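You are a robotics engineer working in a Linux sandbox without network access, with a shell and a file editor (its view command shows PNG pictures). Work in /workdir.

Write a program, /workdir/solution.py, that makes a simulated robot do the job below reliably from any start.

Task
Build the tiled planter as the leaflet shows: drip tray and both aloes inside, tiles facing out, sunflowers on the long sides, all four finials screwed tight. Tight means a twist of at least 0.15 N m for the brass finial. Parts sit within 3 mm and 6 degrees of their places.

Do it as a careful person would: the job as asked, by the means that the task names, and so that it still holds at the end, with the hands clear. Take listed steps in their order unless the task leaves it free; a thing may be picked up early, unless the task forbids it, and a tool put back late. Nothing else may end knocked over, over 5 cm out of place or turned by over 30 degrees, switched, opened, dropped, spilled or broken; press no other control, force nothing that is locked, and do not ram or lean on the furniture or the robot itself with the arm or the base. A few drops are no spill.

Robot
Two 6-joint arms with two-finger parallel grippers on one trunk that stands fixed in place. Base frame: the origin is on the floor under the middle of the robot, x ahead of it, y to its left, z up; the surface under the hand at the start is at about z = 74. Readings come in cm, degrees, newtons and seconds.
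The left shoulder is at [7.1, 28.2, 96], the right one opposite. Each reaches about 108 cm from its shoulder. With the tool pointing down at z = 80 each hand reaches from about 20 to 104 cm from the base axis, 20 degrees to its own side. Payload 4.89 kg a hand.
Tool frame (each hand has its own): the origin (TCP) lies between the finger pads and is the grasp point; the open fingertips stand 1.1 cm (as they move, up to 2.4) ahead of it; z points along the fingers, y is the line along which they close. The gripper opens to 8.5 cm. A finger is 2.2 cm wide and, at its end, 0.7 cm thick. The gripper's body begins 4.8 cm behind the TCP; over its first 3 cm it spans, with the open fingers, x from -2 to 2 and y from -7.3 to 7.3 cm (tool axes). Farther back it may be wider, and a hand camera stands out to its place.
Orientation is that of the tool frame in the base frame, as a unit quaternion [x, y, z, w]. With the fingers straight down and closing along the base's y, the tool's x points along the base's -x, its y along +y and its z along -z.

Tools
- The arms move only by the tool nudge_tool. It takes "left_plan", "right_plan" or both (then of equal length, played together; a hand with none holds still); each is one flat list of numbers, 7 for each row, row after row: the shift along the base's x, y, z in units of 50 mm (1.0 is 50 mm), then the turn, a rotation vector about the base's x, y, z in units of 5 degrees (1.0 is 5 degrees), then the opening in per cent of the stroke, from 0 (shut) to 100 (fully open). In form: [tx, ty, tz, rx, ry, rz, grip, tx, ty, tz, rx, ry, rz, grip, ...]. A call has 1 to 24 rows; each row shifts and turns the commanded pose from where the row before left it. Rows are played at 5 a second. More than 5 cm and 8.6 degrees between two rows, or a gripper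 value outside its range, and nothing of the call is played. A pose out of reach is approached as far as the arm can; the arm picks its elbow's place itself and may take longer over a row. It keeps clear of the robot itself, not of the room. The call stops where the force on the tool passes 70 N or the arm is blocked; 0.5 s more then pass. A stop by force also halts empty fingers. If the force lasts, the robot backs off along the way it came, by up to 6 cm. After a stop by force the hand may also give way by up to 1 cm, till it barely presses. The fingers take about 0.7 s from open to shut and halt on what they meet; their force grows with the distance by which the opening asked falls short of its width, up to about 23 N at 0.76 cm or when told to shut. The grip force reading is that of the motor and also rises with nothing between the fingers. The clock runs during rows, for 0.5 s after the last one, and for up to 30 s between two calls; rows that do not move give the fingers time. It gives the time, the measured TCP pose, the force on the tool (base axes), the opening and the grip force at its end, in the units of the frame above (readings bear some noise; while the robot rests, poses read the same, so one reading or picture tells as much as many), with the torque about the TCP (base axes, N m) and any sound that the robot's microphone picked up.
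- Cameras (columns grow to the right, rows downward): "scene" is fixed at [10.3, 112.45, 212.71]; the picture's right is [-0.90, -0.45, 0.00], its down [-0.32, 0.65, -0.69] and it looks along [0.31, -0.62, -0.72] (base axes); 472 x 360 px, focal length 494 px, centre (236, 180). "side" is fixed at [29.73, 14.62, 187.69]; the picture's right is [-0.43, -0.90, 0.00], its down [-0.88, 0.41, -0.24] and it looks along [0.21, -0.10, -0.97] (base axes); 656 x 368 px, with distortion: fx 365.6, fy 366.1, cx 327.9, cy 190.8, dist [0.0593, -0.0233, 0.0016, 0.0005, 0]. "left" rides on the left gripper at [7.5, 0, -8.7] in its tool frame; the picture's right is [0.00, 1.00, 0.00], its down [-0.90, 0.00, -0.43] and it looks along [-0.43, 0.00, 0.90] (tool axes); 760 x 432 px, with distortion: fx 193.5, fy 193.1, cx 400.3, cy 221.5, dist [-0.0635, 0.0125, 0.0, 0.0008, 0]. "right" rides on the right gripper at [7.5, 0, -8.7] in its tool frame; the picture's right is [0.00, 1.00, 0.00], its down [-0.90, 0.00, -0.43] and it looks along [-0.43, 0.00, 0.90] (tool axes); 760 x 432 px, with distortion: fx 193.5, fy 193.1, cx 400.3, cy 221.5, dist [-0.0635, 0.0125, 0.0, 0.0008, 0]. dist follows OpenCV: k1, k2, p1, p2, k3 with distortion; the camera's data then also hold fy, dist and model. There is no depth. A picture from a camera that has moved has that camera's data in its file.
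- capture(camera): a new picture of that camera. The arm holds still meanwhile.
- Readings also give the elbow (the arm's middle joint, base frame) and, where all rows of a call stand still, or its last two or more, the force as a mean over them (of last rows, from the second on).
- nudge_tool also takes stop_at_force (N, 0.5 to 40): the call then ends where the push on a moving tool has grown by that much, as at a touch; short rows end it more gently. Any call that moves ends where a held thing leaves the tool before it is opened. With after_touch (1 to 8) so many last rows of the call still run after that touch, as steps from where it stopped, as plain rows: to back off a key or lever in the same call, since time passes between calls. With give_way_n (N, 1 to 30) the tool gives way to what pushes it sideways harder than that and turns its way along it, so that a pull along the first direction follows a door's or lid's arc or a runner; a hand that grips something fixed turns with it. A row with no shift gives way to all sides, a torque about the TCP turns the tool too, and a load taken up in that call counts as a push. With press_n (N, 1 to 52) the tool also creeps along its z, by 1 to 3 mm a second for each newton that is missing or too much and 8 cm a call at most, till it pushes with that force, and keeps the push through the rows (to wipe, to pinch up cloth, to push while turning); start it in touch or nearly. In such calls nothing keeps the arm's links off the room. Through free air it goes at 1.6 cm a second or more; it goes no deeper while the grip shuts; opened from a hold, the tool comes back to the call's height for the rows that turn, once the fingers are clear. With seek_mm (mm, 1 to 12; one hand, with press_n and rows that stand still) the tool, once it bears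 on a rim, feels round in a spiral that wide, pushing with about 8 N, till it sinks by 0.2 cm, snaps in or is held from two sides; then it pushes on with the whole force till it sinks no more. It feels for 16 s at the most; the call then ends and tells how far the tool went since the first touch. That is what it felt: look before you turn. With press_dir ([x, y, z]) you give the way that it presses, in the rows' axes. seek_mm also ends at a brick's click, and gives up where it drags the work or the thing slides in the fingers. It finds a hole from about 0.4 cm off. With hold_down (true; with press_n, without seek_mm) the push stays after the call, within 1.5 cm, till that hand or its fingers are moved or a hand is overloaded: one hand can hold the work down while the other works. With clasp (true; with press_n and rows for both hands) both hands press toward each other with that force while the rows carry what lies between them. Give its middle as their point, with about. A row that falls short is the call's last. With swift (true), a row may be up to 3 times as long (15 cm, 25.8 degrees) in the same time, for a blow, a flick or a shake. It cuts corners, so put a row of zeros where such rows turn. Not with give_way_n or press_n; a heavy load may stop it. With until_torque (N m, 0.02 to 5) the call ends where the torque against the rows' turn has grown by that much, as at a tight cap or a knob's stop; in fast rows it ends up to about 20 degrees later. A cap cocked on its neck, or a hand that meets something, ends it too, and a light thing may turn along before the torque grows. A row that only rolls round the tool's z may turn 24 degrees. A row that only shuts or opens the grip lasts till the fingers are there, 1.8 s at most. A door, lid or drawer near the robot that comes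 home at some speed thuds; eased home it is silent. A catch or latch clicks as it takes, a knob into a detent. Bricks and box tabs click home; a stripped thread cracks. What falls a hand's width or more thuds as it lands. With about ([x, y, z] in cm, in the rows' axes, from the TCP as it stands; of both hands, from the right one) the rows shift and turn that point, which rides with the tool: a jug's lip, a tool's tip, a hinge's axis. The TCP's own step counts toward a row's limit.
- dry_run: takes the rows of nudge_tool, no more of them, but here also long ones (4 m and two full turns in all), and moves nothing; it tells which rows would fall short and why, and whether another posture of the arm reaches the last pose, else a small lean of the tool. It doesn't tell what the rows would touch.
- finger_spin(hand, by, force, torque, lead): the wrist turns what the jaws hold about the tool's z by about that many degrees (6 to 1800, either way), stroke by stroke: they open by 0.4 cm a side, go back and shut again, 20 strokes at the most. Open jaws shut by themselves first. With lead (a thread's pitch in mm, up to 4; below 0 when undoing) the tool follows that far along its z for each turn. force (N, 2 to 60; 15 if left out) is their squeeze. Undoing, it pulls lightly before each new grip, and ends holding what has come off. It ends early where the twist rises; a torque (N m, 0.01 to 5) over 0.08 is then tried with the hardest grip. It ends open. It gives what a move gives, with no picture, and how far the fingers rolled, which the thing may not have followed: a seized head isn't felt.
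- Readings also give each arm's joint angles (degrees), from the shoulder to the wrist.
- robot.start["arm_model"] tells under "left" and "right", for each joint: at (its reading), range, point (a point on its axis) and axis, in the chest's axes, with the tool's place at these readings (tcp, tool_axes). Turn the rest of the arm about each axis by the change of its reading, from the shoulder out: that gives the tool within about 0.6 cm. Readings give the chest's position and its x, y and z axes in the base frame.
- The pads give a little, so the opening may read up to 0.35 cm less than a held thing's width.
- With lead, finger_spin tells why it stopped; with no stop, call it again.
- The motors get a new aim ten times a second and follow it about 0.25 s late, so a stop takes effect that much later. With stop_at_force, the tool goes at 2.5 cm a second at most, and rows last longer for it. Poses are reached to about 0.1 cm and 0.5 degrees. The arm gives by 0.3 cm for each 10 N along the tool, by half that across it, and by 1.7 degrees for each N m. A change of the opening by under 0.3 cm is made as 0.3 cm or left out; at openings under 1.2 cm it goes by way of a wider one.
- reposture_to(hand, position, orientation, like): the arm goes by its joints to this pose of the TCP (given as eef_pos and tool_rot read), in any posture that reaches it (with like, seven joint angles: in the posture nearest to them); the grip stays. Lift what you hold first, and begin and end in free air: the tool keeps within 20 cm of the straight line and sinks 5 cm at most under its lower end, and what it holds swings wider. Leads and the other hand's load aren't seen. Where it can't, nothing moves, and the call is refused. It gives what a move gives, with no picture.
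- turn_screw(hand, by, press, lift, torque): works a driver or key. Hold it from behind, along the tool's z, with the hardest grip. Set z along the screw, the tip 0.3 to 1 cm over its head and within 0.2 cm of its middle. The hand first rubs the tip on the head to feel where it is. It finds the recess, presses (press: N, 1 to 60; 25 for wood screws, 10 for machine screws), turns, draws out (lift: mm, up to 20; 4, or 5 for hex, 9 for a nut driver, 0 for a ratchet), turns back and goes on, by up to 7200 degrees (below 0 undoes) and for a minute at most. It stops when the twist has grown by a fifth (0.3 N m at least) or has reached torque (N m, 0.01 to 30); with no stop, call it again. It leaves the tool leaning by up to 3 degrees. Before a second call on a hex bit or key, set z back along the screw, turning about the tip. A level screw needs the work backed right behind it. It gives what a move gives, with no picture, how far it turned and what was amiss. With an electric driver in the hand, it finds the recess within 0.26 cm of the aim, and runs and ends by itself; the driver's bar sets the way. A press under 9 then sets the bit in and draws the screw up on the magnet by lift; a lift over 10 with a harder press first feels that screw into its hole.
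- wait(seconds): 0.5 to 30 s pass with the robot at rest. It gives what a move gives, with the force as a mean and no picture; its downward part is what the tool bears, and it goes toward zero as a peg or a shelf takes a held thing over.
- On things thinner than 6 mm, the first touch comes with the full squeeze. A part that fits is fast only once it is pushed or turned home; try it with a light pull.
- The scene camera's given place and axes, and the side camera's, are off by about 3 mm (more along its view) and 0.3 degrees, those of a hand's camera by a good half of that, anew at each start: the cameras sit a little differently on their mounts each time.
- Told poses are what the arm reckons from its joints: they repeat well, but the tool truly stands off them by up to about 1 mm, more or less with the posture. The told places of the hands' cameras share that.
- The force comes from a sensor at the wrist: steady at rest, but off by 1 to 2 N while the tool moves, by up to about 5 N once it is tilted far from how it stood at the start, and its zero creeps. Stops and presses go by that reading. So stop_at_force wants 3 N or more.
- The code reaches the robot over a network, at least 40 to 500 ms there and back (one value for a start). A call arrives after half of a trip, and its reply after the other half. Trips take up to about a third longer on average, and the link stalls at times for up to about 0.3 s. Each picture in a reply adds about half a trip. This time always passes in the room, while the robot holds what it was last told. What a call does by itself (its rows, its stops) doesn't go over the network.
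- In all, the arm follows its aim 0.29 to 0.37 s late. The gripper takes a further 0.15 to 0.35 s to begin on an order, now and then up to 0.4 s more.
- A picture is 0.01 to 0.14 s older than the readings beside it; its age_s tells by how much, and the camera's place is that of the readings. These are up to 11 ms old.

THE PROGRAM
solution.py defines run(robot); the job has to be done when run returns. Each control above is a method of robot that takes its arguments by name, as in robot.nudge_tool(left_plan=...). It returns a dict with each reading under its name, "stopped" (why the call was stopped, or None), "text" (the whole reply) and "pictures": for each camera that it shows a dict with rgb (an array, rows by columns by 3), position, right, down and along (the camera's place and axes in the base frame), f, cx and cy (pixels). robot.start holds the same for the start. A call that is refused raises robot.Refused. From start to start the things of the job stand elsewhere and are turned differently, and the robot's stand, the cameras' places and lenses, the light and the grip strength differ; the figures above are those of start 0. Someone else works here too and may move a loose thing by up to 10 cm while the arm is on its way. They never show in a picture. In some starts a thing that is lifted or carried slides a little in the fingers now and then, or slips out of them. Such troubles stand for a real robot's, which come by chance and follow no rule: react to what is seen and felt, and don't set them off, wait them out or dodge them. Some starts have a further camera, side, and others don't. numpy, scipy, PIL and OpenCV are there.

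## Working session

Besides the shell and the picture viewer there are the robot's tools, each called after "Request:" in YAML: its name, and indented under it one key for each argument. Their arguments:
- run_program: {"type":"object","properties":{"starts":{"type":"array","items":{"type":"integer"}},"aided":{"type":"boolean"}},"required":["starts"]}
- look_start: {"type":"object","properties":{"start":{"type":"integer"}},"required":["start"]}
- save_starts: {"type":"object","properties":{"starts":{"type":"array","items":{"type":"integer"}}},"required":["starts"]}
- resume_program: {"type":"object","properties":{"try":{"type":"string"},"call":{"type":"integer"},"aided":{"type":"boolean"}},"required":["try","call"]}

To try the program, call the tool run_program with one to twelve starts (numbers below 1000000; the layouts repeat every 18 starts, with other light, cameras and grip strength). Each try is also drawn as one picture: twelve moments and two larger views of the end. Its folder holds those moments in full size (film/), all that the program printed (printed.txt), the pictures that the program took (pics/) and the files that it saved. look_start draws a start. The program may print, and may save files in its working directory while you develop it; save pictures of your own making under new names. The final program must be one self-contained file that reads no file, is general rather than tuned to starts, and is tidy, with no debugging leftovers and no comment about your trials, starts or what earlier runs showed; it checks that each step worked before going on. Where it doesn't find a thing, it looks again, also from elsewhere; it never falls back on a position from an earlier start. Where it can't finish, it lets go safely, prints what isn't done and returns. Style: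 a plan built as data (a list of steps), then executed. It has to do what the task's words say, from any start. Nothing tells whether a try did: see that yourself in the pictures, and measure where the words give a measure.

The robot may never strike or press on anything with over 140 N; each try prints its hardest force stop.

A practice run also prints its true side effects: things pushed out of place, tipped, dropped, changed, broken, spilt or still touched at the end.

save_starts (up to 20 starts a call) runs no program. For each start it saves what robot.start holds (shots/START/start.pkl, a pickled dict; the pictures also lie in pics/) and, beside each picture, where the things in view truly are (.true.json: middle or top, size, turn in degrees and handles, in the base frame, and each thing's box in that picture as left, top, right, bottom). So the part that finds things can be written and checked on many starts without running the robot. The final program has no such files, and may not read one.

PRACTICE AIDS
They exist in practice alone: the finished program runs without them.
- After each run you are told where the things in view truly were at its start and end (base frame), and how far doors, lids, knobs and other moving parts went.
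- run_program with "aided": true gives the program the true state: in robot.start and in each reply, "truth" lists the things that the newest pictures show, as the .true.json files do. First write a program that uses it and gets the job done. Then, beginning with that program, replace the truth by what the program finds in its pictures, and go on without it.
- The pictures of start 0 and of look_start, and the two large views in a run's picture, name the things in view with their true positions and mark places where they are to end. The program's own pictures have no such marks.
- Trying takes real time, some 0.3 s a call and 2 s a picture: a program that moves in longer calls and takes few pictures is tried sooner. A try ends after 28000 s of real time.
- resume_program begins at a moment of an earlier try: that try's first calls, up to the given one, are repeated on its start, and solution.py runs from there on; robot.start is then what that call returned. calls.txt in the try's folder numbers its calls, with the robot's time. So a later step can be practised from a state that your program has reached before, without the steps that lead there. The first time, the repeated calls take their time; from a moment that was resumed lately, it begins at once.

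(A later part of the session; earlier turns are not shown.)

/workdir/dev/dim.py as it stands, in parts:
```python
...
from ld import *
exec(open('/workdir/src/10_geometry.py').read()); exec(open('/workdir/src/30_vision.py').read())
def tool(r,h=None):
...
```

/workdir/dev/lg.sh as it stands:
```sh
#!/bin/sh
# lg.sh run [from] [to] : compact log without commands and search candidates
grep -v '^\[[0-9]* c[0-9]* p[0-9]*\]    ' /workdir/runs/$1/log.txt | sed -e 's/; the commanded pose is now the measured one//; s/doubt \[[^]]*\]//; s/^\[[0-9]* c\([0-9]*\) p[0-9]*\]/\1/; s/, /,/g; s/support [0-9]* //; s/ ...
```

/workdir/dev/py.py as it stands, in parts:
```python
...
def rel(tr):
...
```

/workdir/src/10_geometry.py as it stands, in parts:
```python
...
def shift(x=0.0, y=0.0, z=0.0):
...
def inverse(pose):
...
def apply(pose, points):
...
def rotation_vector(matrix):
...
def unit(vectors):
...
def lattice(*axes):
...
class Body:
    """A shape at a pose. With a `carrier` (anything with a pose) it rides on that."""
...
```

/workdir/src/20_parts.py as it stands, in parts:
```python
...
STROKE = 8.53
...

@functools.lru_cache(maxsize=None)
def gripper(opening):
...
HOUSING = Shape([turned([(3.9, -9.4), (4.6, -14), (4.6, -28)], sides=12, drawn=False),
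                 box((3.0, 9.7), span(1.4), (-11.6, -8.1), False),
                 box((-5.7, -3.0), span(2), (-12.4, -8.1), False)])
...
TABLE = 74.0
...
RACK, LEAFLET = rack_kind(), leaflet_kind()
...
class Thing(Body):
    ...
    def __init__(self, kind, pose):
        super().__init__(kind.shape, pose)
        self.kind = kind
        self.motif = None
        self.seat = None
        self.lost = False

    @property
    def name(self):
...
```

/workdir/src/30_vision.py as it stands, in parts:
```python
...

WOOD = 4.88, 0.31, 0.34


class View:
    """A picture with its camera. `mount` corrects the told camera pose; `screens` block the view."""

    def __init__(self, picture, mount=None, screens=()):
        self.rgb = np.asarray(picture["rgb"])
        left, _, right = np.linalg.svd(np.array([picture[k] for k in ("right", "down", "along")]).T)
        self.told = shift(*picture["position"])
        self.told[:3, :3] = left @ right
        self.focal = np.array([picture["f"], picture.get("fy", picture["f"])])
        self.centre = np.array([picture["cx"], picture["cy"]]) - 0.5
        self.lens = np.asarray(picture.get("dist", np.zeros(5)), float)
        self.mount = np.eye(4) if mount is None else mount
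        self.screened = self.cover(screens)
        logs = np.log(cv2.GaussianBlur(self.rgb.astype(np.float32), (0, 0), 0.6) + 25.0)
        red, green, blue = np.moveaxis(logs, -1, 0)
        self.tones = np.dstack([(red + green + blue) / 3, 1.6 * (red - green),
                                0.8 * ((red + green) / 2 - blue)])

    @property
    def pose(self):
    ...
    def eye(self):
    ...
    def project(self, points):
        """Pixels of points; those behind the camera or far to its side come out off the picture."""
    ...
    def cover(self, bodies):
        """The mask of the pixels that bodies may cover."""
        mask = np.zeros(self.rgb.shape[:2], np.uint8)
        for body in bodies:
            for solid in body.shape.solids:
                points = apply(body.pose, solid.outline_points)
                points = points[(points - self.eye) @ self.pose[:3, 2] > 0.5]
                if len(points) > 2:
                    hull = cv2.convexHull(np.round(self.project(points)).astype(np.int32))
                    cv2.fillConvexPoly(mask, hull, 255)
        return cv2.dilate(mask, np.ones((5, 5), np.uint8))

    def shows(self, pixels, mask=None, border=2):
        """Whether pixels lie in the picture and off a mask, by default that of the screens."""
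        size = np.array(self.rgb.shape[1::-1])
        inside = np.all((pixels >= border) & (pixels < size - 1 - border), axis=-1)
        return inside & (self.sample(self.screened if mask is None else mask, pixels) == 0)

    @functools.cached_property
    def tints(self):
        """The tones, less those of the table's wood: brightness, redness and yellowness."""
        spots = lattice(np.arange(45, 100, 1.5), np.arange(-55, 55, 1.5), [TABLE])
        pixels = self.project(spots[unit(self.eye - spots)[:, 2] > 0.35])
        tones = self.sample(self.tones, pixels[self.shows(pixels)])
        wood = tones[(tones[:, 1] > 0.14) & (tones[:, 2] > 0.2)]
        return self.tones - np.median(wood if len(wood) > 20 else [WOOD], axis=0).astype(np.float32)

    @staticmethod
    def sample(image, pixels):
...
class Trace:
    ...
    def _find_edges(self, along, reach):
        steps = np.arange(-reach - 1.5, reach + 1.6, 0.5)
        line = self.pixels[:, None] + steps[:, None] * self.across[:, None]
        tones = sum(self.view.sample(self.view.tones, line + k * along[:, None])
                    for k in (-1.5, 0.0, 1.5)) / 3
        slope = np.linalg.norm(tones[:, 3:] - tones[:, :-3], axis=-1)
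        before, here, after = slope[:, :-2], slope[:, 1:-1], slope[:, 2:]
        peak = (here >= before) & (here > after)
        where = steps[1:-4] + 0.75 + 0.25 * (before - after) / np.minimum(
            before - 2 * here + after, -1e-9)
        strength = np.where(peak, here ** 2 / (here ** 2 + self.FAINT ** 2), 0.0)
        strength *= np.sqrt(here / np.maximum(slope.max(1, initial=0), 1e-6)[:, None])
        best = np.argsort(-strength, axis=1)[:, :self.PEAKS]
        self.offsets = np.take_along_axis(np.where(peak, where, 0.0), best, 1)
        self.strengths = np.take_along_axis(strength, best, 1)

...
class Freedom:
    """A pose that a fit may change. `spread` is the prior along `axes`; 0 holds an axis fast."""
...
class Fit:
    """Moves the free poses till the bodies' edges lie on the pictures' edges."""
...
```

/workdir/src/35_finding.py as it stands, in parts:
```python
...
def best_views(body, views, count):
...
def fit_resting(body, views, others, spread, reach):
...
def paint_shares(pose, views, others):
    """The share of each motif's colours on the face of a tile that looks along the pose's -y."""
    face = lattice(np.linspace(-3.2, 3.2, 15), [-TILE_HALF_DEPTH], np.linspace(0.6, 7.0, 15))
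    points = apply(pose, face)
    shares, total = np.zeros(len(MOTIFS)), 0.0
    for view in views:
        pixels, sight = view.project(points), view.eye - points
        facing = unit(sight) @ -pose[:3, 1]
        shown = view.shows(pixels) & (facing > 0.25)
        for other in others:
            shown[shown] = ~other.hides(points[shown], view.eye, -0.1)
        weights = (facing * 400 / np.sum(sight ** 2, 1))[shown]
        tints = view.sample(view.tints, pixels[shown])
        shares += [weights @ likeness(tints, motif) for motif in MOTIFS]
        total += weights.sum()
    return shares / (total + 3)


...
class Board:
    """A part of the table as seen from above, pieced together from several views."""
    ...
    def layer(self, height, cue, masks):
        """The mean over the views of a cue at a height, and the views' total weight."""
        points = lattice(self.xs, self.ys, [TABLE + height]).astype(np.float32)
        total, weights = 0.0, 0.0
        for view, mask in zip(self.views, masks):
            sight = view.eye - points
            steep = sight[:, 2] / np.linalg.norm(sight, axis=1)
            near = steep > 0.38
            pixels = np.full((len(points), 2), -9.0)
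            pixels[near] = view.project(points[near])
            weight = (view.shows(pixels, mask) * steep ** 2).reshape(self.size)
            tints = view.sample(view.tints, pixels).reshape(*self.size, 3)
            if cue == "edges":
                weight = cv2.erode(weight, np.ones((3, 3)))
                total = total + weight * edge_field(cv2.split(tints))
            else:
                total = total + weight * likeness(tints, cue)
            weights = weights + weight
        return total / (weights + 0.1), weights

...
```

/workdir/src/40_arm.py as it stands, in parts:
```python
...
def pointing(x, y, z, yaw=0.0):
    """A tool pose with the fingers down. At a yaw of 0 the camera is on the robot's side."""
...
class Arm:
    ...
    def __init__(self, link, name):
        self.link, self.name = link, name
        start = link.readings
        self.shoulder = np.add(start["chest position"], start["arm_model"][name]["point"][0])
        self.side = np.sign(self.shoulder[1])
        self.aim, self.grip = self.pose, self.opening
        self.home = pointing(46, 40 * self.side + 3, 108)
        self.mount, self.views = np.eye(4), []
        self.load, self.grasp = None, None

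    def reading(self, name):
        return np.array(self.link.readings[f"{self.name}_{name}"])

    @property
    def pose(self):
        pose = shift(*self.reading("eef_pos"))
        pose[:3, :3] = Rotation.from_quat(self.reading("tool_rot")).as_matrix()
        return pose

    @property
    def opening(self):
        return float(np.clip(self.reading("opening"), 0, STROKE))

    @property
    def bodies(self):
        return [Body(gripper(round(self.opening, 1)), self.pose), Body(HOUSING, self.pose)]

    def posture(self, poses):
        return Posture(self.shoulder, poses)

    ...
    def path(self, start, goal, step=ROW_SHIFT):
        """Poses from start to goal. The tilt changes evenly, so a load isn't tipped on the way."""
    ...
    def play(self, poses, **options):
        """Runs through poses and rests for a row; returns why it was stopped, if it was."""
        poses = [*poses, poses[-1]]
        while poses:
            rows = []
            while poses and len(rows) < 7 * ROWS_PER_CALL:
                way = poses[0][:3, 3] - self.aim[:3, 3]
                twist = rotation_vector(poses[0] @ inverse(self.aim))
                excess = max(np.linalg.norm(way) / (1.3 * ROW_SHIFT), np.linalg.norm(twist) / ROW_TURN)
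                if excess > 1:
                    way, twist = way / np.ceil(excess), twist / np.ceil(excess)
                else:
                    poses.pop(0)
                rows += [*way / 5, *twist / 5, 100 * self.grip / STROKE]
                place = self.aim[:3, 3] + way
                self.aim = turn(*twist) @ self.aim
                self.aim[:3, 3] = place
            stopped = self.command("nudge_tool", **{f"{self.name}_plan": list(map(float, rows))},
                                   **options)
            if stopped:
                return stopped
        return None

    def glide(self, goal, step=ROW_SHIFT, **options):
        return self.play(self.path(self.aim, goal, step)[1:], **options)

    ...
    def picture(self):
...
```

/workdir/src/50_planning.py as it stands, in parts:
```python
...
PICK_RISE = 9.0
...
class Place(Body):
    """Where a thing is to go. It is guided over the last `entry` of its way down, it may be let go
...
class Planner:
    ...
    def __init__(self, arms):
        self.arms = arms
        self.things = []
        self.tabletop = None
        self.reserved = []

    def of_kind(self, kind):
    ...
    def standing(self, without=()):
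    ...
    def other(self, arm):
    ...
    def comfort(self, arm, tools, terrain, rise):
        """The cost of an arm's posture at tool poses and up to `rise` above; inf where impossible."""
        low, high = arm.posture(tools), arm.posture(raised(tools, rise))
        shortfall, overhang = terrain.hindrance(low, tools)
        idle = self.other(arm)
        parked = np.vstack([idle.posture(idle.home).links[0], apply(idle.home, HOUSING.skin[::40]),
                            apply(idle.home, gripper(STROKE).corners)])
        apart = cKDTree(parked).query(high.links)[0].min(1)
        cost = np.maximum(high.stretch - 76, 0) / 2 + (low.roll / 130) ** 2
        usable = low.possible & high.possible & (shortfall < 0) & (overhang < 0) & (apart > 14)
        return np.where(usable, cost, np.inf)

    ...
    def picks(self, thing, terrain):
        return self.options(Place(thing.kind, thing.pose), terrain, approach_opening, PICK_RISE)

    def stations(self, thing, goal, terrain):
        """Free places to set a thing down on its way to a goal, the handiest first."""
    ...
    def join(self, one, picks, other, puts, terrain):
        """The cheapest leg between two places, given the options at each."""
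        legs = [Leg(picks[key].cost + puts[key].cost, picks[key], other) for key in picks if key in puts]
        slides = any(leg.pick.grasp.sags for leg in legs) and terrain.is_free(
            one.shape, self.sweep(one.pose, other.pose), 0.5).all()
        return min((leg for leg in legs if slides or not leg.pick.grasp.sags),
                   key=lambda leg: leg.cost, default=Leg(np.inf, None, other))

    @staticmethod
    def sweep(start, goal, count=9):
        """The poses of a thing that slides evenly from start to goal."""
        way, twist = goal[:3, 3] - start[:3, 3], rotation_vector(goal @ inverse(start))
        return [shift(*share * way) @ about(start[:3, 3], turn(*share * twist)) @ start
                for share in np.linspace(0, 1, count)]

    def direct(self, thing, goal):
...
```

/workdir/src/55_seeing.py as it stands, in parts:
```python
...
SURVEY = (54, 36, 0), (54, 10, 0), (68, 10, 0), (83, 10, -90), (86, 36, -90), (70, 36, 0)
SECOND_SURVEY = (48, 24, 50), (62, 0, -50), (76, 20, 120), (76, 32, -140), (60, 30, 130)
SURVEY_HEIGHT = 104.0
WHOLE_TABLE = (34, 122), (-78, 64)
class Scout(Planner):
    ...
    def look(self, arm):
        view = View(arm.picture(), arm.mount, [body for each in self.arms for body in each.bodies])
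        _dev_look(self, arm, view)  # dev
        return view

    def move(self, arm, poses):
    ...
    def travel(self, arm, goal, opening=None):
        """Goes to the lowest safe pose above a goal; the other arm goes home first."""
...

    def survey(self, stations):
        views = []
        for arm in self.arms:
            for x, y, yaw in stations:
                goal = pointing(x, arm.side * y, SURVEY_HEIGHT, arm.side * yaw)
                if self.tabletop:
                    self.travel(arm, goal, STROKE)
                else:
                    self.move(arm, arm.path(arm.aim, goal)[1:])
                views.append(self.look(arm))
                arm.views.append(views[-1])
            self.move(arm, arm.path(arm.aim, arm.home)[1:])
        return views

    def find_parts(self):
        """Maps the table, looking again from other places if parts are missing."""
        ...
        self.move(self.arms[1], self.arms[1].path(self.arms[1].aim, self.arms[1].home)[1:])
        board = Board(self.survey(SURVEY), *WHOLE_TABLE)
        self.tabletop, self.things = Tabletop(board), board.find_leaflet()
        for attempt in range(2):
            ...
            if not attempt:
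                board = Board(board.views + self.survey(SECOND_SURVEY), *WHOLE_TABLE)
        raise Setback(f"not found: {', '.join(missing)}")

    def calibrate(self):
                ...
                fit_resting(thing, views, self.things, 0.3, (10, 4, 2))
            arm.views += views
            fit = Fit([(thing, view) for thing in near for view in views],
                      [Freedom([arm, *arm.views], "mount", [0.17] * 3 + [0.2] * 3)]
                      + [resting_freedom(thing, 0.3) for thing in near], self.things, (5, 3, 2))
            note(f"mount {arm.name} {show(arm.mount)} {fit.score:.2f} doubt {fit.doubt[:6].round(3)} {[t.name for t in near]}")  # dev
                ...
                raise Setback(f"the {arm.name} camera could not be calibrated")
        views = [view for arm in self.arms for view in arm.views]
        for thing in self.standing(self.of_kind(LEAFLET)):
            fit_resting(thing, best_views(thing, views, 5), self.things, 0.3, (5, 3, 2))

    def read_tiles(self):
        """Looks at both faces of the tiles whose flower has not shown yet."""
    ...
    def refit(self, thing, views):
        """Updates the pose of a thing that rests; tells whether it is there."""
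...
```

```bash
cd /workdir && cat > dev/ed.py <<'EOF'
def sub(f,a,b,cnt=1):
    f='/workdir/src/'+f; s=open(f).read(); assert s.count(a)>=1,(f,a); open(f,'w').write(s.replace(a,b,cnt))
def between(f,a,b,new):
    f='/workdir/src/'+f; s=open(f).read(); i=s.index(a); j=s.index(b,i) if b else len(s); open(f,'w').write(s[:i]+new+s[j:])
EOF
cd dev && python3 - <<'EOF'
from ed import *
# --- memory-lean views
between('30_vision.py','WOOD = 4.88','    @property\n    def pose','''WOOD = 4.88, 0.31, 0.34
TONE_UNIT = np.float32(1 / 4000)


class View:
    """A picture with its camera. `mount` corrects the told camera pose; `screens` block the view."""

    def __init__(self, picture, mount=None, screens=()):
        left, _, right = np.linalg.svd(np.array([picture[k] for k in ("right", "down", "along")]).T)
        self.told = shift(*picture["position"])
        self.told[:3, :3] = left @ right
        self.focal = np.array([picture["f"], picture.get("fy", picture["f"])])
        self.centre = np.array([picture["cx"], picture["cy"]]) - 0.5
        self.lens = np.asarray(picture.get("dist", np.zeros(5)), float)
        self.mount = np.eye(4) if mount is None else mount
        logs = np.log(cv2.GaussianBlur(np.float32(picture["rgb"]), (0, 0), 0.6) + 25.0)
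        red, green, blue = np.moveaxis(logs, -1, 0)
        self.image = np.int16(np.dstack([(red + green + blue) / 3, 1.6 * (red - green),
                                         0.8 * ((red + green) / 2 - blue)]) / TONE_UNIT)
        self.screened = self.cover(screens)

''')
sub('30_vision.py','np.zeros(self.rgb.shape[:2], np.uint8)','np.zeros(self.image.shape[:2], np.uint8)')
sub('30_vision.py','self.rgb.shape[1::-1]','self.image.shape[1::-1]')
between('30_vision.py','    @functools.cached_property\n    def tints','    @staticmethod\n    def sample','''    def tones(self, pixels):
        """Brightness, redness and yellowness, on a logarithmic scale."""
        return self.sample(self.image, pixels) * TONE_UNIT

    @functools.cached_property
    def wood(self):
        spots = lattice(np.arange(45, 100, 1.5), np.arange(-55, 55, 1.5), [TABLE])
        pixels = self.project(spots[unit(self.eye - spots)[:, 2] > 0.35])
        tones = self.tones(pixels[self.shows(pixels)])
        wood = tones[(tones[:, 1] > 0.14) & (tones[:, 2] > 0.2)]
        return np.float32(np.median(wood if len(wood) > 20 else [WOOD], axis=0))

    def tints(self, pixels):
        """The tones, less those of the table's wood."""
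        return self.tones(pixels) - self.wood

''')
sub('30_vision.py','''        tones = sum(self.view.sample(self.view.tones, line + k * along[:, None])
                    for k in (-1.5, 0.0, 1.5)) / 3
''','''        tones = sum(self.view.tones(line + k * along[:, None]) for k in (-1.5, 0.0, 1.5)) / 3
''')
sub('35_finding.py','view.sample(view.tints, pixels[shown])','view.tints(pixels[shown])')
sub('35_finding.py','view.sample(view.tints, pixels).reshape','view.tints(pixels).reshape')
sub('55_seeing.py','''        view = View(arm.picture(), arm.mount, [body for each in self.arms for body in each.bodies])
''','''        idle = self.other(arm)
        view = View(arm.picture(), arm.mount, [arm.fingers, idle.fingers, Body(HOUSING, idle.pose)])
''')
between('40_arm.py','    @property\n    def bodies','    def posture','''    @property
    def fingers(self):
        return Body(gripper(round(self.opening, 1)), self.pose)

''')
sub('20_parts.py','@functools.lru_cache(maxsize=None)','@functools.lru_cache(maxsize=100)')
# --- survey views are kept only till the cameras are calibrated
between('55_seeing.py','    def survey(self, stations):','    def find_parts','''    def survey(self, stations):
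        """The views of each arm from a round of stations."""
        views = {}
        for arm in self.arms:
            for x, y, yaw in stations:
                goal = pointing(x, arm.side * y, SURVEY_HEIGHT, arm.side * yaw)
                if self.tabletop:
                    self.travel(arm, goal, STROKE)
                else:
                    self.move(arm, arm.path(arm.aim, goal)[1:])
                views[self.look(arm)] = arm
            self.move(arm, arm.path(arm.aim, arm.home)[1:])
        return views

''')
sub('55_seeing.py','''        board = Board(self.survey(SURVEY), *WHOLE_TABLE)
        self.tabletop, self.things''','''        self.overview = self.survey(SURVEY)
        board = Board(self.overview, *WHOLE_TABLE)
        self.tabletop, self.things''')
sub('55_seeing.py','''                board = Board(board.views + self.survey(SECOND_SURVEY), *WHOLE_TABLE)
''','''                self.overview.update(self.survey(SECOND_SURVEY))
''')
sub('55_seeing.py','''            arm.views += views
            fit = Fit([(thing, view) for thing in near for view in views],
                      [Freedom([arm, *arm.views], "mount", [0.17] * 3 + [0.2] * 3)]
''','''            self.overview.update(dict.fromkeys(views, arm))
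            own = [view for view, taker in self.overview.items() if taker is arm]
            fit = Fit([(thing, view) for thing in near for view in views],
                      [Freedom([arm, *own], "mount", [0.17, 0.17, 0.3] + [0.2] * 3)]
''')
sub('55_seeing.py','''        views = [view for arm in self.arms for view in arm.views]
        for thing in self.standing(self.of_kind(LEAFLET)):
            fit_resting(thing, best_views(thing, views, 5), self.things, 0.3, (5, 3, 2))
''','''        for thing in self.standing(self.of_kind(LEAFLET)):
            self.refit(thing, best_views(thing, self.overview, 4), wide=False)
        self.overview.clear()
''')
sub('40_arm.py','self.mount, self.views = np.eye(4), []','self.mount = np.eye(4)')
sub('50_planning.py','''        self.tabletop = None
''','''        self.tabletop = None
        self.overview = {}
''')
# --- reach
sub('40_arm.py','''        poses = [*poses, poses[-1]]
''','''        goal, poses = poses[-1], [*poses, poses[-1]]
''')
sub('40_arm.py','''            if stopped:
                return stopped
        return None
''','''            if stopped:
                return stopped
        error = inverse(goal) @ self.pose
        short = np.linalg.norm(error[:3, 3]) > 0.6 or np.linalg.norm(rotation_vector(error)) > 2.5
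        return "it fell short of its aim" if short else None
''')
sub('50_planning.py','''                            apply(idle.home, gripper(STROKE).corners)])
        apart = cKDTree(parked).query(high.links)[0].min(1)
''','''                            apply(idle.home, gripper(STROKE).corners),
                            idle.shoulder + lattice([10], [0, 14 * idle.side], [-5, 5, 15])])
        apart = cKDTree(parked).query(high.links)[0].min(1)
''')
sub('50_planning.py','''        cost = np.maximum(high.stretch - 76, 0) / 2 + (low.roll / 130) ** 2
''','''        cost = (np.maximum(high.stretch - 76, 0) / 2 + np.maximum(24 - apart, 0) / 3
                + (low.roll / 130) ** 2)
''')
sub('50_planning.py','''        return self.options(Place(thing.kind, thing.pose), terrain, approach_opening, PICK_RISE)
''','''        """The ways to pick a thing up; those that have failed, and their arms, count as worse."""
        options = self.options(Place(thing.kind, thing.pose), terrain, approach_opening, PICK_RISE)
        return {key: option._replace(cost=option.cost + sum(
            1.5 + 4 * (failed.grasp is option.grasp) for failed in thing.failures
            if failed.arm is option.arm)) for key, option in options.items()}
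''')
sub('20_parts.py','''        self.lost = False
''','''        self.lost = False
        self.failures = []
''')
EOF
sed -n '/def refit(self/,$p' /workdir/src/55_seeing.py | head -5
```

```text
    def refit(self, thing, views):
        """Updates the pose of a thing that rests; tells whether it is there."""
        others = neighbours(thing, self.things)
        if thing is self.base:
            return self.refit_base(views)
```

```bash
cd /workdir && wc -l src/* && cat src/00_head.py src/05_dev.py src/10_geometry.py src/20_parts.py
```

```text
   18 src/00_head.py
   37 src/05_dev.py
  252 src/10_geometry.py
  220 src/20_parts.py
  208 src/30_vision.py
  267 src/35_finding.py
  191 src/40_arm.py
  321 src/50_planning.py
  224 src/55_seeing.py
  230 src/60_work.py
   63 src/70_plan.py
 2031 total
"""Builds the tiled planter in the order of its leaflet.

The hand cameras find the parts by their shapes and colours. PLAN lists the steps. Each step looks
at its part, picks it up with a grasp that is free of collisions at both ends, measures the base,
lowers the part under a force stop and checks the result in a new picture.

Lengths are in cm, angles in degrees, and poses are 4 x 4 matrices.
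"""

import functools
from collections import namedtuple

import cv2
import numpy as np
from scipy import fft, ndimage
from scipy.spatial import ConvexHull, cKDTree
from scipy.spatial.transform import Rotation

import pickle, sys, time  # dev
_LEVEL, _T0, _STATE = [0], time.time(), {"calls": 0, "pics": 0}  # dev
def note(text, level=1):  # dev
    if level <= _LEVEL[0]: print(text)  # dev
    _LOG.write("[%d c%d p%d] %s\n" % (time.time() - _T0, _STATE["calls"], _STATE["pics"], text)); _LOG.flush()  # dev
_LOG = open("log.txt", "w")  # dev
def show(pose): return "%s%s" % (np.round(pose[:3, 3], 2).tolist(), np.round(rotation_vector(pose), 1).tolist())  # dev
_CFG = {}  # dev
def _dev_truth(thing):  # dev
    os_ = [o for o in (_STATE.get("truth") or []) if isinstance(o, dict) and thing.kind.name in o["name"].split()[-1]]  # dev
    if not os_: return ""  # dev
    o = min(os_, key=lambda o: np.linalg.norm(np.array(o["centre"]) - thing.middle))  # dev
    return "TRUTH d%s yaw %.0f tilt %s/%.0f" % ((thing.middle - o["centre"]).round(2).tolist(), wrap(yaw_of(thing.pose) - o.get("yaw", 0), 90), o.get("tilt"), angle_between(thing.pose[:3, 2], UP))  # dev
def _dev_dump(b):  # dev
    idx = {id(t): i for i, t in enumerate(b.things)}; idx.update({id(a): a.name for a in b.arms})  # dev
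    return {"things": [(t.kind.name, t.offset, idx.get(id(t.carrier)), t.motif, None if t.seat is None else [s is t.seat for s in SEATS].index(True), False, t.lost) for t in b.things], "reserved": b.reserved, "read": {k: v for k, v in b.arms[0].link.readings.items() if k not in ("pictures", "text", "truth")},  # dev
            "arms": [(a.aim, a.grip, a.mount, idx.get(id(a.load)), a.grasp and tuple(a.grasp)) for a in b.arms], "calls": _STATE["calls"], "truth": _STATE.get("truth")}  # dev
def _dev_load(b, d):  # dev
    kinds = {k.name: k for k in (BASE, TRAY, ALOE, POST, TILE, FRAME, FINIAL, RACK, LEAFLET)}  # dev
    b.things = [Thing(kinds[r[0]], r[1]) for r in d["things"]]; b.reserved = d["reserved"]  # dev
    for t, r in zip(b.things, d["things"]): t.carrier = None if r[2] is None else b.arms[r[2] == "right"] if isinstance(r[2], str) else b.things[r[2]]; t.motif = r[3]; t.seat = None if r[4] is None else SEATS[r[4]]; t.lost = r[6]  # dev
    for a, r in zip(b.arms, d["arms"]): a.aim, a.grip, a.mount = r[:3]; a.load = None if r[3] is None else b.things[r[3]]; a.grasp = r[4] and Grasp(*r[4])  # dev
def _dev_look(b, arm, view):  # dev
    for o in (_STATE.get("truth") or []) if b.tabletop and b.things else []:  # dev
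        ds = [np.linalg.norm(t.middle - o["centre"]) for t in b.things if t.kind.name in o["name"].split()[-1]]  # dev
        if ds and min(ds) > 0.7 and (o["name"], *np.round(o["centre"])) not in _STATE.setdefault("told", set()): _STATE["told"].add((o["name"], *np.round(o["centre"]))); note(f"MISMATCH {o['name']} {o['centre']} yaw {o['yaw']} tilt {o['tilt']} by {min(ds):.1f}", 2)  # dev
    pickle.dump({**_dev_dump(b), "cam": arm.name, "view": (view.told, view.focal, view.centre, view.lens)}, open("look%04d.pkl" % _STATE["calls"], "wb"))  # dev
def _dev_step(b, number, step):  # dev
    note(f"== {number} {step.name} t{b.arms[0].link.readings['time']} cpu {time.process_time():.0f}", 2)  # dev
    if b.tabletop: pickle.dump(_dev_dump(b), open("step%02d.pkl" % number, "wb"))  # dev
    if number == 1 or (b.tabletop and _STATE.pop("resumed", 0)): pickle.dump((b.tabletop.__dict__, b.arms[0].link.robot.start.get("arm_model") or _STATE.get("model")), open("top.pkl", "wb"))  # dev
    return number < _CFG.get("until", 99)  # dev
def _dev_resume(b):  # dev
    if "resume" not in _CFG: return 0  # dev
    run_, n = _CFG["resume"]; d = pickle.load(open(f"/workdir/runs/{run_}/step{n:02d}.pkl", "rb")); _dev_load(b, d); _STATE["calls"] = d["calls"]; _STATE["resumed"] = 1  # dev
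    b.tabletop = Tabletop.__new__(Tabletop); b.tabletop.__dict__, _STATE["model"] = pickle.load(open(f"/workdir/runs/{run_}/top.pkl", "rb"))  # dev
    return n  # dev
# ---------------------------------------------------------------------------------------------
# Poses
# ---------------------------------------------------------------------------------------------

X, Y, UP = np.eye(3)


def shift(x=0.0, y=0.0, z=0.0):
    pose = np.eye(4)
    pose[:3, 3] = x, y, z
    return pose


def turn(x=0.0, y=0.0, z=0.0):
    """The pose for a rotation vector."""
    pose = np.eye(4)
    pose[:3, :3] = Rotation.from_rotvec([x, y, z], degrees=True).as_matrix()
    return pose


def placed(x, y, z, yaw=0.0):
    return shift(x, y, z) @ turn(z=yaw)


def inverse(pose):
    back = np.eye(4)
    back[:3, :3] = pose[:3, :3].T
    back[:3, 3] = -pose[:3, :3].T @ pose[:3, 3]
    return back


def apply(pose, points):
    return np.asarray(points, float) @ pose[:3, :3].T + pose[:3, 3]


def apply_each(poses, points):
    """The points at each of several poses."""
    return points @ poses[:, :3, :3].transpose(0, 2, 1) + poses[:, None, :3, 3]


def nudged(pose, step):
    """The pose after a shift and a turn (six numbers) along its own axes."""
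    return pose @ shift(*step[:3]) @ turn(*step[3:])


def rotation_vector(matrix):
    return Rotation.from_matrix(matrix[:3, :3]).as_rotvec(degrees=True)


def raised(pose, height):
    return shift(z=height) @ pose


def angle_between(one, other):
    return np.degrees(np.arccos(np.clip(np.sum(one * other, -1), -1, 1)))


def yaw_of(pose):
    return np.degrees(np.arctan2(pose[1, 0], pose[0, 0]))


def wrap(angle, period=360.0):
    return (angle + period / 2) % period - period / 2


def unit(vectors):
    vectors = np.asarray(vectors, float)
    return vectors / np.maximum(np.linalg.norm(vectors, axis=-1, keepdims=True), 1e-9)


def lattice(*axes):
    return np.stack(np.meshgrid(*axes, indexing="ij"), -1).reshape(-1, len(axes))


# ---------------------------------------------------------------------------------------------
# Shapes: unions of convex solids, with the edges that a camera sees on them
# ---------------------------------------------------------------------------------------------

EDGE_STEP = 0.3


class Solid:
    """The convex hull of some corners. `drawn` tells whether its edges are looked for."""

    def __init__(self, corners, drawn=True):
        self.corners = np.asarray(corners, float)
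        self.hull = ConvexHull(self.corners)
        self.planes = np.unique(np.round(self.hull.equations, 5), axis=0)
        self.middle = (self.corners.min(0) + self.corners.max(0)) / 2
        self.radius = np.linalg.norm(self.corners - self.middle, axis=1).max()
        self.drawn = drawn

    def edges(self):
        """Each edge as its two ends and the normals of its two faces."""
        normals = self.hull.equations[:, :3]
        for face, (corners, beside) in enumerate(zip(self.hull.simplices, self.hull.neighbors)):
            for k, other in enumerate(beside):
                if other > face and normals[face] @ normals[other] < 0.9999:
                    yield *self.corners[np.delete(corners, k)], normals[face], normals[other]

    def skin(self, step):
        """Points on the surface, about a step apart or closer."""
        patches = [self.corners]
        for a, b, c in self.corners[self.hull.simplices]:
            count = int(max(map(np.linalg.norm, (b - a, c - a, c - b))) / step) + 1
            shares = lattice(*[np.linspace(0, 1, count + 1)] * 2)
            patches.append(a + shares[shares.sum(1) < 1.001] @ [b - a, c - a])
        return np.vstack(patches)

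    def outline_points(self):
        return np.vstack([np.linspace(a, b, 2 + int(np.linalg.norm(b - a) / 2))
                          for a, b, _, _ in self.edges()])

    def distance(self, points):
        """Negative inside; outside it is the distance from the farthest face's plane."""
        return (points @ self.planes[:, :3].T + self.planes[:, 3]).max(-1)

    def crossed(self, points, eye, slack):
        """Whether the solid, shrunk by `slack`, lies between each point and the eye."""
        here = points @ self.planes[:, :3].T + self.planes[:, 3] + slack
        there = self.planes[:, :3] @ eye + self.planes[:, 3] + slack
        with np.errstate(divide="ignore", invalid="ignore"):
            at = here / (here - there)
        enter = np.where(here > 0, np.where(there > 0, 2.0, at), 0.0).max(1)
        leave = np.where(there > 0, np.where(here > 0, -1.0, at), 1.0).min(1)
        return enter < leave


def box(xs, ys, zs, drawn=True):
    return Solid(lattice(xs, ys, zs), drawn)


def span(half, middle=0.0):
    return middle - half, middle + half


def band(side, near, far):
    """The range from `near` to `far` on the positive or the negative side."""
    return sorted((side * near, side * far))


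def ring(radius, z, x=0.0, y=0.0, sides=24):
    angles = (np.arange(sides) + 0.5) * 2 * np.pi / sides
    return np.c_[x + radius * np.cos(angles), y + radius * np.sin(angles), np.full(sides, z)]


def turned(profile, x=0.0, y=0.0, sides=24, drawn=True):
    """A solid of revolution from pairs of radius and height."""
    return Solid(np.vstack([ring(r, z, x, y, sides) for r, z in profile]), drawn)


class Shape:
    """Solids, and marks: closed outlines on a face, each with that face's normal."""

    def __init__(self, solids, marks=()):
        self.solids = list(solids)
        rows = [row for solid in self.solids if solid.drawn for edge in solid.edges()
                for row in self._samples(*edge, sharp=edge[2] @ edge[3] < 0.8)]
        for outline, normal in marks:
            for a, b in zip(outline, np.roll(outline, 1, axis=0)):
                rows += self._samples(a, b, normal, normal, sharp=True)
        table = np.array(rows).reshape(-1, 14)
        outward = table[:, :3] + 0.02 * unit(table[:, 6:9] + table[:, 9:12])
        touching = sum((solid.distance(outward) < 0.022).astype(int) for solid in self.solids)
        table = table[touching <= 1]
        self.points, self.tangents = table[:, :3], table[:, 3:6]
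        self.faces = table[:, 6:9], table[:, 9:12]
        self.lengths, self.sharp = table[:, 12], table[:, 13] > 0
        self.corners = np.vstack([solid.corners for solid in self.solids])
        self.middle = (self.corners.min(0) + self.corners.max(0)) / 2
        self.radius = np.linalg.norm(self.corners - self.middle, axis=1).max()

    def skin(self):
        step = 0.5 if self.radius < 20 else 1.2
        points = np.vstack([solid.skin(step) for solid in self.solids])
        points = points[self.distance(points) > -0.02]
        points = points[np.argsort(-np.linalg.norm(points - self.middle, axis=1))]
        return points[np.unique(np.round(points / step), axis=0, return_index=True)[1]]

    @staticmethod
    def _samples(a, b, one, other, sharp):
        length = np.linalg.norm(b - a)
        count = max(1, round(length / EDGE_STEP))
        return [np.r_[a + (b - a) * (k + 0.5) / count, (b - a) / length, one, other,
                      length / count / EDGE_STEP, sharp] for k in range(count)]

    def outline(self, eye):
        """Points, tangents and weights of the edges that face an eye (the shape's axes)."""
        sight = unit(eye - self.points)
        one, other = (np.einsum("ij,ij->i", face, sight) > 0 for face in self.faces)
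        rim = one != other
        seen = np.where(self.sharp, one | other, rim)
        grazing = unit(np.cross(self.faces[0] + self.faces[1], sight))
        tangents = np.where(self.sharp[:, None], self.tangents, grazing)
        weights = self.lengths * np.where(rim, 1.0, 0.5)
        return self.points[seen], tangents[seen], weights[seen]

    def hides(self, points, eye, slack):
        hidden = np.zeros(len(points), bool)
        sight = unit(points - eye)
        for solid in self.solids:
            aside = np.linalg.norm(np.cross(solid.middle - eye, sight), axis=1)
            near = ~hidden & (aside < solid.radius + 0.3)
            if near.any():
                hidden[near] = solid.crossed(points[near], eye, slack)
        return hidden

    def distance(self, points):
        return np.min([solid.distance(points) for solid in self.solids], axis=0)


class Body:
    """A shape at a pose. With a `carrier` (anything with a pose) it rides on that."""

    def __init__(self, shape, pose, carrier=None):
        self.shape, self.offset, self.carrier = shape, pose, carrier

    @property
    def pose(self):
        return self.offset if self.carrier is None else self.carrier.pose @ self.offset

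    @pose.setter
    def pose(self, pose):
        self.offset = pose if self.carrier is None else inverse(self.carrier.pose) @ pose

    def ride(self, carrier):
        pose = self.pose
        self.carrier = carrier
        self.pose = pose

    @property
    def middle(self):
        return apply(self.pose, self.shape.middle)

    @property
    def corners(self):
        return apply(self.pose, self.shape.corners)

    @property
    def skin(self):
        return apply(self.pose, self.shape.skin)

    def hides(self, points, eye, slack):
        back = inverse(self.pose)
        return self.shape.hides(apply(back, points), apply(back, eye), slack)

    def distance(self, points):
        return self.shape.distance(apply(inverse(self.pose), points))


# ---------------------------------------------------------------------------------------------
# The gripper, in the tool's axes
# ---------------------------------------------------------------------------------------------

STROKE = 8.53
PAD_HALF_WIDTH = 1.1
SIDES = (-1, 1)


def finger_joint(opening):
    """The y and z of the joint that carries a finger."""
    y = 5.02 - (STROKE - opening) / 2
    return y, np.sqrt(5.75 ** 2 - (y - 1.32) ** 2) - 7.75


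def fingertip(opening):
    return finger_joint(opening)[1] + 4.45


@functools.lru_cache(maxsize=100)
def gripper(opening):
    (y, z), tip, gap = finger_joint(opening), fingertip(opening), opening / 2
    outer = 6.0 + 1.4 * (opening / STROKE) ** 0.6
    knuckle = [(y - 0.6, z + 0.5), (y + 0.6, z + 0.9), (y + 2.5, z - 0.2), (outer, -6.5),
               (outer, -9.4), (0.7, -9.4), (0.7, -7.75)]
    solids = [box(span(2), span(3.5), (-9.5, -4.8), False)]
    for side in SIDES:
        solids += [box(span(PAD_HALF_WIDTH), band(side, gap, gap + 0.7), (tip - 3.75, tip), False),
                   box(span(1.2), band(side, gap + 0.6, gap + 1.3), (z, tip - 0.6), False),
                   Solid([(x, side * v, w) for x in span(2) for v, w in knuckle], False)]
    return Shape(solids)


HOUSING = Shape([turned([(3.9, -9.4), (4.6, -14), (4.6, -28)], sides=12, drawn=False),
                 box((3.0, 9.7), span(1.4), (-11.6, -8.1), False),
                 box((-5.7, -3.0), span(2), (-12.4, -8.1), False)])


# ---------------------------------------------------------------------------------------------
# The parts: origin in the middle of the foot, z up
# ---------------------------------------------------------------------------------------------

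TABLE = 74.0
ROD_X, ROD_Y = 9.15, 4.573
PLATE_TOP, SILL_TOP, MIDDLE_ROD_TOP, ROD_TOP = 1.83, 2.32, 10.74, 12.3
TRAY_FLOOR = 0.37
POST_HEIGHT, TILE_HEIGHT, FRAME_HEIGHT = 8.2, 7.6, 1.1
TILE_HALF_WIDTH, TILE_HALF_DEPTH = 3.77, 0.34
RACK_FLOOR = 0.8
LEAFLET_HALF_WIDTH = 21.1
SLOTS = (-10, -6, -2, 2, 6, 10)
RODS = [(i * ROD_X, j * ROD_Y) for i in (-1, 0, 1) for j in SIDES]
CORNER_RODS = [(x, y) for x, y in RODS if x]

# A way to rest on the table. `cue` is what gives the part away from above at these `heights`;
# turns by `period` look alike, and the fit is started from `starts` turns within it.
Stance = namedtuple("Stance", "pose cue heights period starts", defaults=(1,))

# The tool's pose in the part's axes. A grasp that `sags` serves only to slide the part.
Grasp = namedtuple("Grasp", "pose width cost sags")

# `turns` are the poses that map the part onto itself.
Kind = namedtuple("Kind", "name shape stances turns grasps", defaults=((np.eye(4),), ()))


def pinches(point, closing, width, depths, cost=0.0, sags=False):
    """Grasps from above at a point; `depths` gives for each lean its distance ahead of the TCP."""
    grasps = []
    for lean, depth in depths.items():
        for side in SIDES:
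            for tilt in {lean, -lean}:
                pose = np.eye(4)
                along = apply(turn(*closing * tilt), -UP)
                pose[:3, :3] = np.c_[np.cross(side * closing, along), side * closing, along]
                pose[:3, 3] = point - depth * along
                grasps.append(Grasp(pose, width, cost, sags))
    return grasps


def biting(bite, width, leans):
    """Depths at which the lowest corner of the pads comes `bite` below the grasped point."""
    return {lean: fingertip(width) - (bite - PAD_HALF_WIDTH * np.sin(np.radians(lean)))
            / np.cos(np.radians(lean)) for lean in leans}


def spun(count):
    return [turn(z=360 * k / count) for k in range(count)]


def about(point, pose):
    return shift(*point) @ pose @ shift(*-np.asarray(point, float))


def base_kind():
    solids = [box(span(11.44), span(6.88), (0.55, 1.02)),
              box(span(10.67), span(6.1), (PLATE_TOP - 0.3, PLATE_TOP)),
              box(span(10.4), span(5.8), (0.0, PLATE_TOP - 0.3), False)]
    sill = PLATE_TOP, SILL_TOP
    for j in SIDES:
        solids += [box(span(3.25, i * ROD_X / 2), span(0.93, j * ROD_Y), sill) for i in SIDES]
        solids += [box(span(0.93, j * ROD_X), span(3.25), sill)]
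    solids += [turned([(0.26, PLATE_TOP), (0.26, ROD_TOP if x else MIDDLE_ROD_TOP)], x, y, 12)
               for x, y in RODS]
    return Kind("base", Shape(solids), [Stance(np.eye(4), "edges", (0.9, 1.8, 2.2), 180)], spun(2),
                pinches((0, ROD_Y, 9.0), Y, 0.52, {0: 0.5, 12: 0.5, 24: 0.5}, sags=True))


def tray_kind():
    solids = [box(span(7.9), band(k, 2.98, 3.21), (0, 1.62)) for k in SIDES]
    solids += [box(band(k, 7.67, 7.9), span(2.98), (0, 1.62)) for k in SIDES]
    solids += [box(span(0.16, k * x), span(2.98), (0.15, 1.4)) for k in SIDES for x in (2.03, 7.14)]
    solids += [box(span(0.18), span(1.46), (0.15, 3.4)),
               box(span(7.67), span(2.98), (0, TRAY_FLOOR), False)]
    return Kind("tray", Shape(solids), [Stance(np.eye(4), "zinc", (0.3,), 180)], spun(2),
                pinches((0, 0, 2.4), X, 0.41, biting(1.1, 0.41, (0, 12, 24))))


def aloe_kind():
    shape = Shape([turned([(2.0, 0), (2.58, 5.45)]), turned([(2.8, 5.45), (2.8, 6.65)]),
                   turned([(2.15, 6.65), (2.15, 9.8), (1.2, 11.7), (0.4, 12.85)], 0, 0, 12, False)],
                  [(ring(2.28, 6.65), UP)])
    lying = shift(-3.5, 0, 2.0) @ turn(y=82.5)
    return Kind("aloe", shape, [Stance(np.eye(4), "plant", (1.0, 3.5, 6.0), 0),
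                                Stance(lying, "plant", (2.6,), 360)], spun(24),
                pinches((0, 0, 5.9), X, 5.6, {31: 1.4, 38: 1.4, 48: 1.2}))


def post_kind():
    tall = 0, POST_HEIGHT
    solids = [box(span(0.72), span(0.72), tall)]
    solids += [box(band(i, 0.44, 1.18), band(j, 0.44, 1.18), tall) for i in SIDES for j in SIDES]
    shape = Shape(solids, [(ring(0.467, POST_HEIGHT, sides=4), UP)])
    flip = about((0, 0, POST_HEIGHT / 2), turn(x=180))
    lying = shift(-POST_HEIGHT / 2, 0, 1.18) @ turn(y=90)
    grasps = pinches((0, 0, 7.0), X, 2.4, biting(1.0, 2.4, (0, 12, 24, 34)))
    grasps += pinches((0, 0, 6.0), X, 2.4, {45: 2.1}, cost=2)
    grasps += pinches((0, 0, POST_HEIGHT / 2), X, 2.4, {90: 1.5}, cost=2)
    return Kind("post", shape, [Stance(np.eye(4), "walnut", (1.5, 4.0, 6.5), 90, 3),
                                Stance(lying, "walnut", (1.5,), 180)],
                spun(4) + [flip @ pose for pose in spun(4)], grasps)


def tile_kind():
    """The painted face looks along -y."""
    shape = Shape([box(span(TILE_HALF_WIDTH), span(TILE_HALF_DEPTH), (0, TILE_HEIGHT))])
    lying = shift(0, -TILE_HEIGHT / 2, TILE_HALF_DEPTH) @ turn(x=-90)
    grasps = [grasp for x in (-1.7, 0, 1.7) for grasp in pinches(
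        (x, 0, 7.2), Y, 0.68, biting(0.85, 0.68, (0, 10, 20)), cost=abs(x) / 2)]
    grasps += pinches((0, 0, 6.0), X, 7.56, {45: 2.35}, cost=3)
    return Kind("tile", shape, [Stance(shift(z=RACK_FLOOR), "cream", (8.3,), 180),
                                Stance(lying, "edges", (0.6,), 90)],
                [about((0, 0, TILE_HEIGHT / 2), turn(y=90 * k)) for k in range(4)], grasps)


def frame_kind():
    tall = 0, FRAME_HEIGHT
    solids = [box(span(10.54), band(k, 3.3, 5.83), tall) for k in SIDES]
    solids += [box(xs, span(3.3), tall) for xs in (span(1.1), (8.03, 10.24), (-10.24, -8.03))]
    shape = Shape(solids, [(ring(0.32, FRAME_HEIGHT, x, y, 12), UP) for x, y in RODS])
    grasps = [grasp for y in (-1.4, 0, 1.4) for grasp in pinches(
        (0, y, 0.6), X, 2.2, {**biting(0.3, 2.2, (0,)), **biting(0.4, 2.2, (12, 22))}, abs(y) / 2)]
    for point, closing, width in (((9.13, 0, 0.6), X, 2.2), ((4.5, 4.56, 0.6), Y, 2.53),
                                  ((-4.5, 4.56, 0.6), Y, 2.53)):
        grasps += pinches(point, closing, width, biting(0.4, width, (0, 15)), cost=2, sags=True)
    return Kind("frame", shape, [Stance(np.eye(4), "edges", (1.0,), 180)], spun(2), grasps)


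COLLAR = 1.05


def finial_kind():
    shape = Shape([turned([(0.98, 0), (0.98, 0.22)], sides=16),
                   turned([(0.7, 0.22), (0.7, 0.56)], sides=8, drawn=False),
                   turned([(1.24, 0.56), (1.24, 1.55)], sides=16),
                   turned([(1.1, 1.55), (0.97, 2.3), (0.48, 2.95), (0.08, 3.13)], sides=16)])
    lying = shift(-1.4, 0, 1.225) @ turn(y=90)
    grasps = pinches((0, 0, COLLAR), X, 2.48, {0: 1.75, 35: 2.08, 45: 2.08, 55: 2.08})
    grasps += pinches((0, 0, COLLAR), X, 2.48, {70: 1.8, 90: 1.5, 110: 1.8}, cost=1)
    return Kind("finial", shape, [Stance(lying, "brass", (1.2,), 360, 10),
                                  Stance(np.eye(4), "brass", (1.2,), 0)], spun(12), grasps)


def rack_kind():
    solids = [box(span(12), span(3.46), (0, RACK_FLOOR))]
    solids += [box(span(0.295, x + k * 0.725), span(3.46), (RACK_FLOOR, 2.6))
               for x in SLOTS for k in SIDES]
    return Kind("rack", Shape(solids), [])


def leaflet_kind():
    page = np.array([(0, -1, 0), (0, 1, 0), (14.8, 1, 26.4), (14.8, -1, 26.4)])
    page[:, 1] *= LEAFLET_HALF_WIDTH
    wedge = Solid(np.vstack([page, page * (1, 1, 0)]), drawn=False)
    return Kind("leaflet", Shape([wedge], [(page, unit([-26.4, 0, 14.8]))]), [])


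BASE, TRAY, ALOE, POST = base_kind(), tray_kind(), aloe_kind(), post_kind()
TILE, FRAME, FINIAL = tile_kind(), frame_kind(), finial_kind()
RACK, LEAFLET = rack_kind(), leaflet_kind()

# The parts and their numbers, the most conspicuous first.
INVENTORY = [(BASE, 1), (TRAY, 1), (ALOE, 2), (TILE, 6), (POST, 6), (FRAME, 1), (FINIAL, 4)]


class Thing(Body):
    """A thing of some kind. Once it is built in, `seat` is the place in the base that it fills."""

    def __init__(self, kind, pose):
        super().__init__(kind.shape, pose)
        self.kind = kind
        self.motif = None
        self.seat = None
        self.lost = False
        self.failures = []

    @property
    def name(self):
        return f"{self.motif} {self.kind.name}" if self.motif else self.kind.name
```

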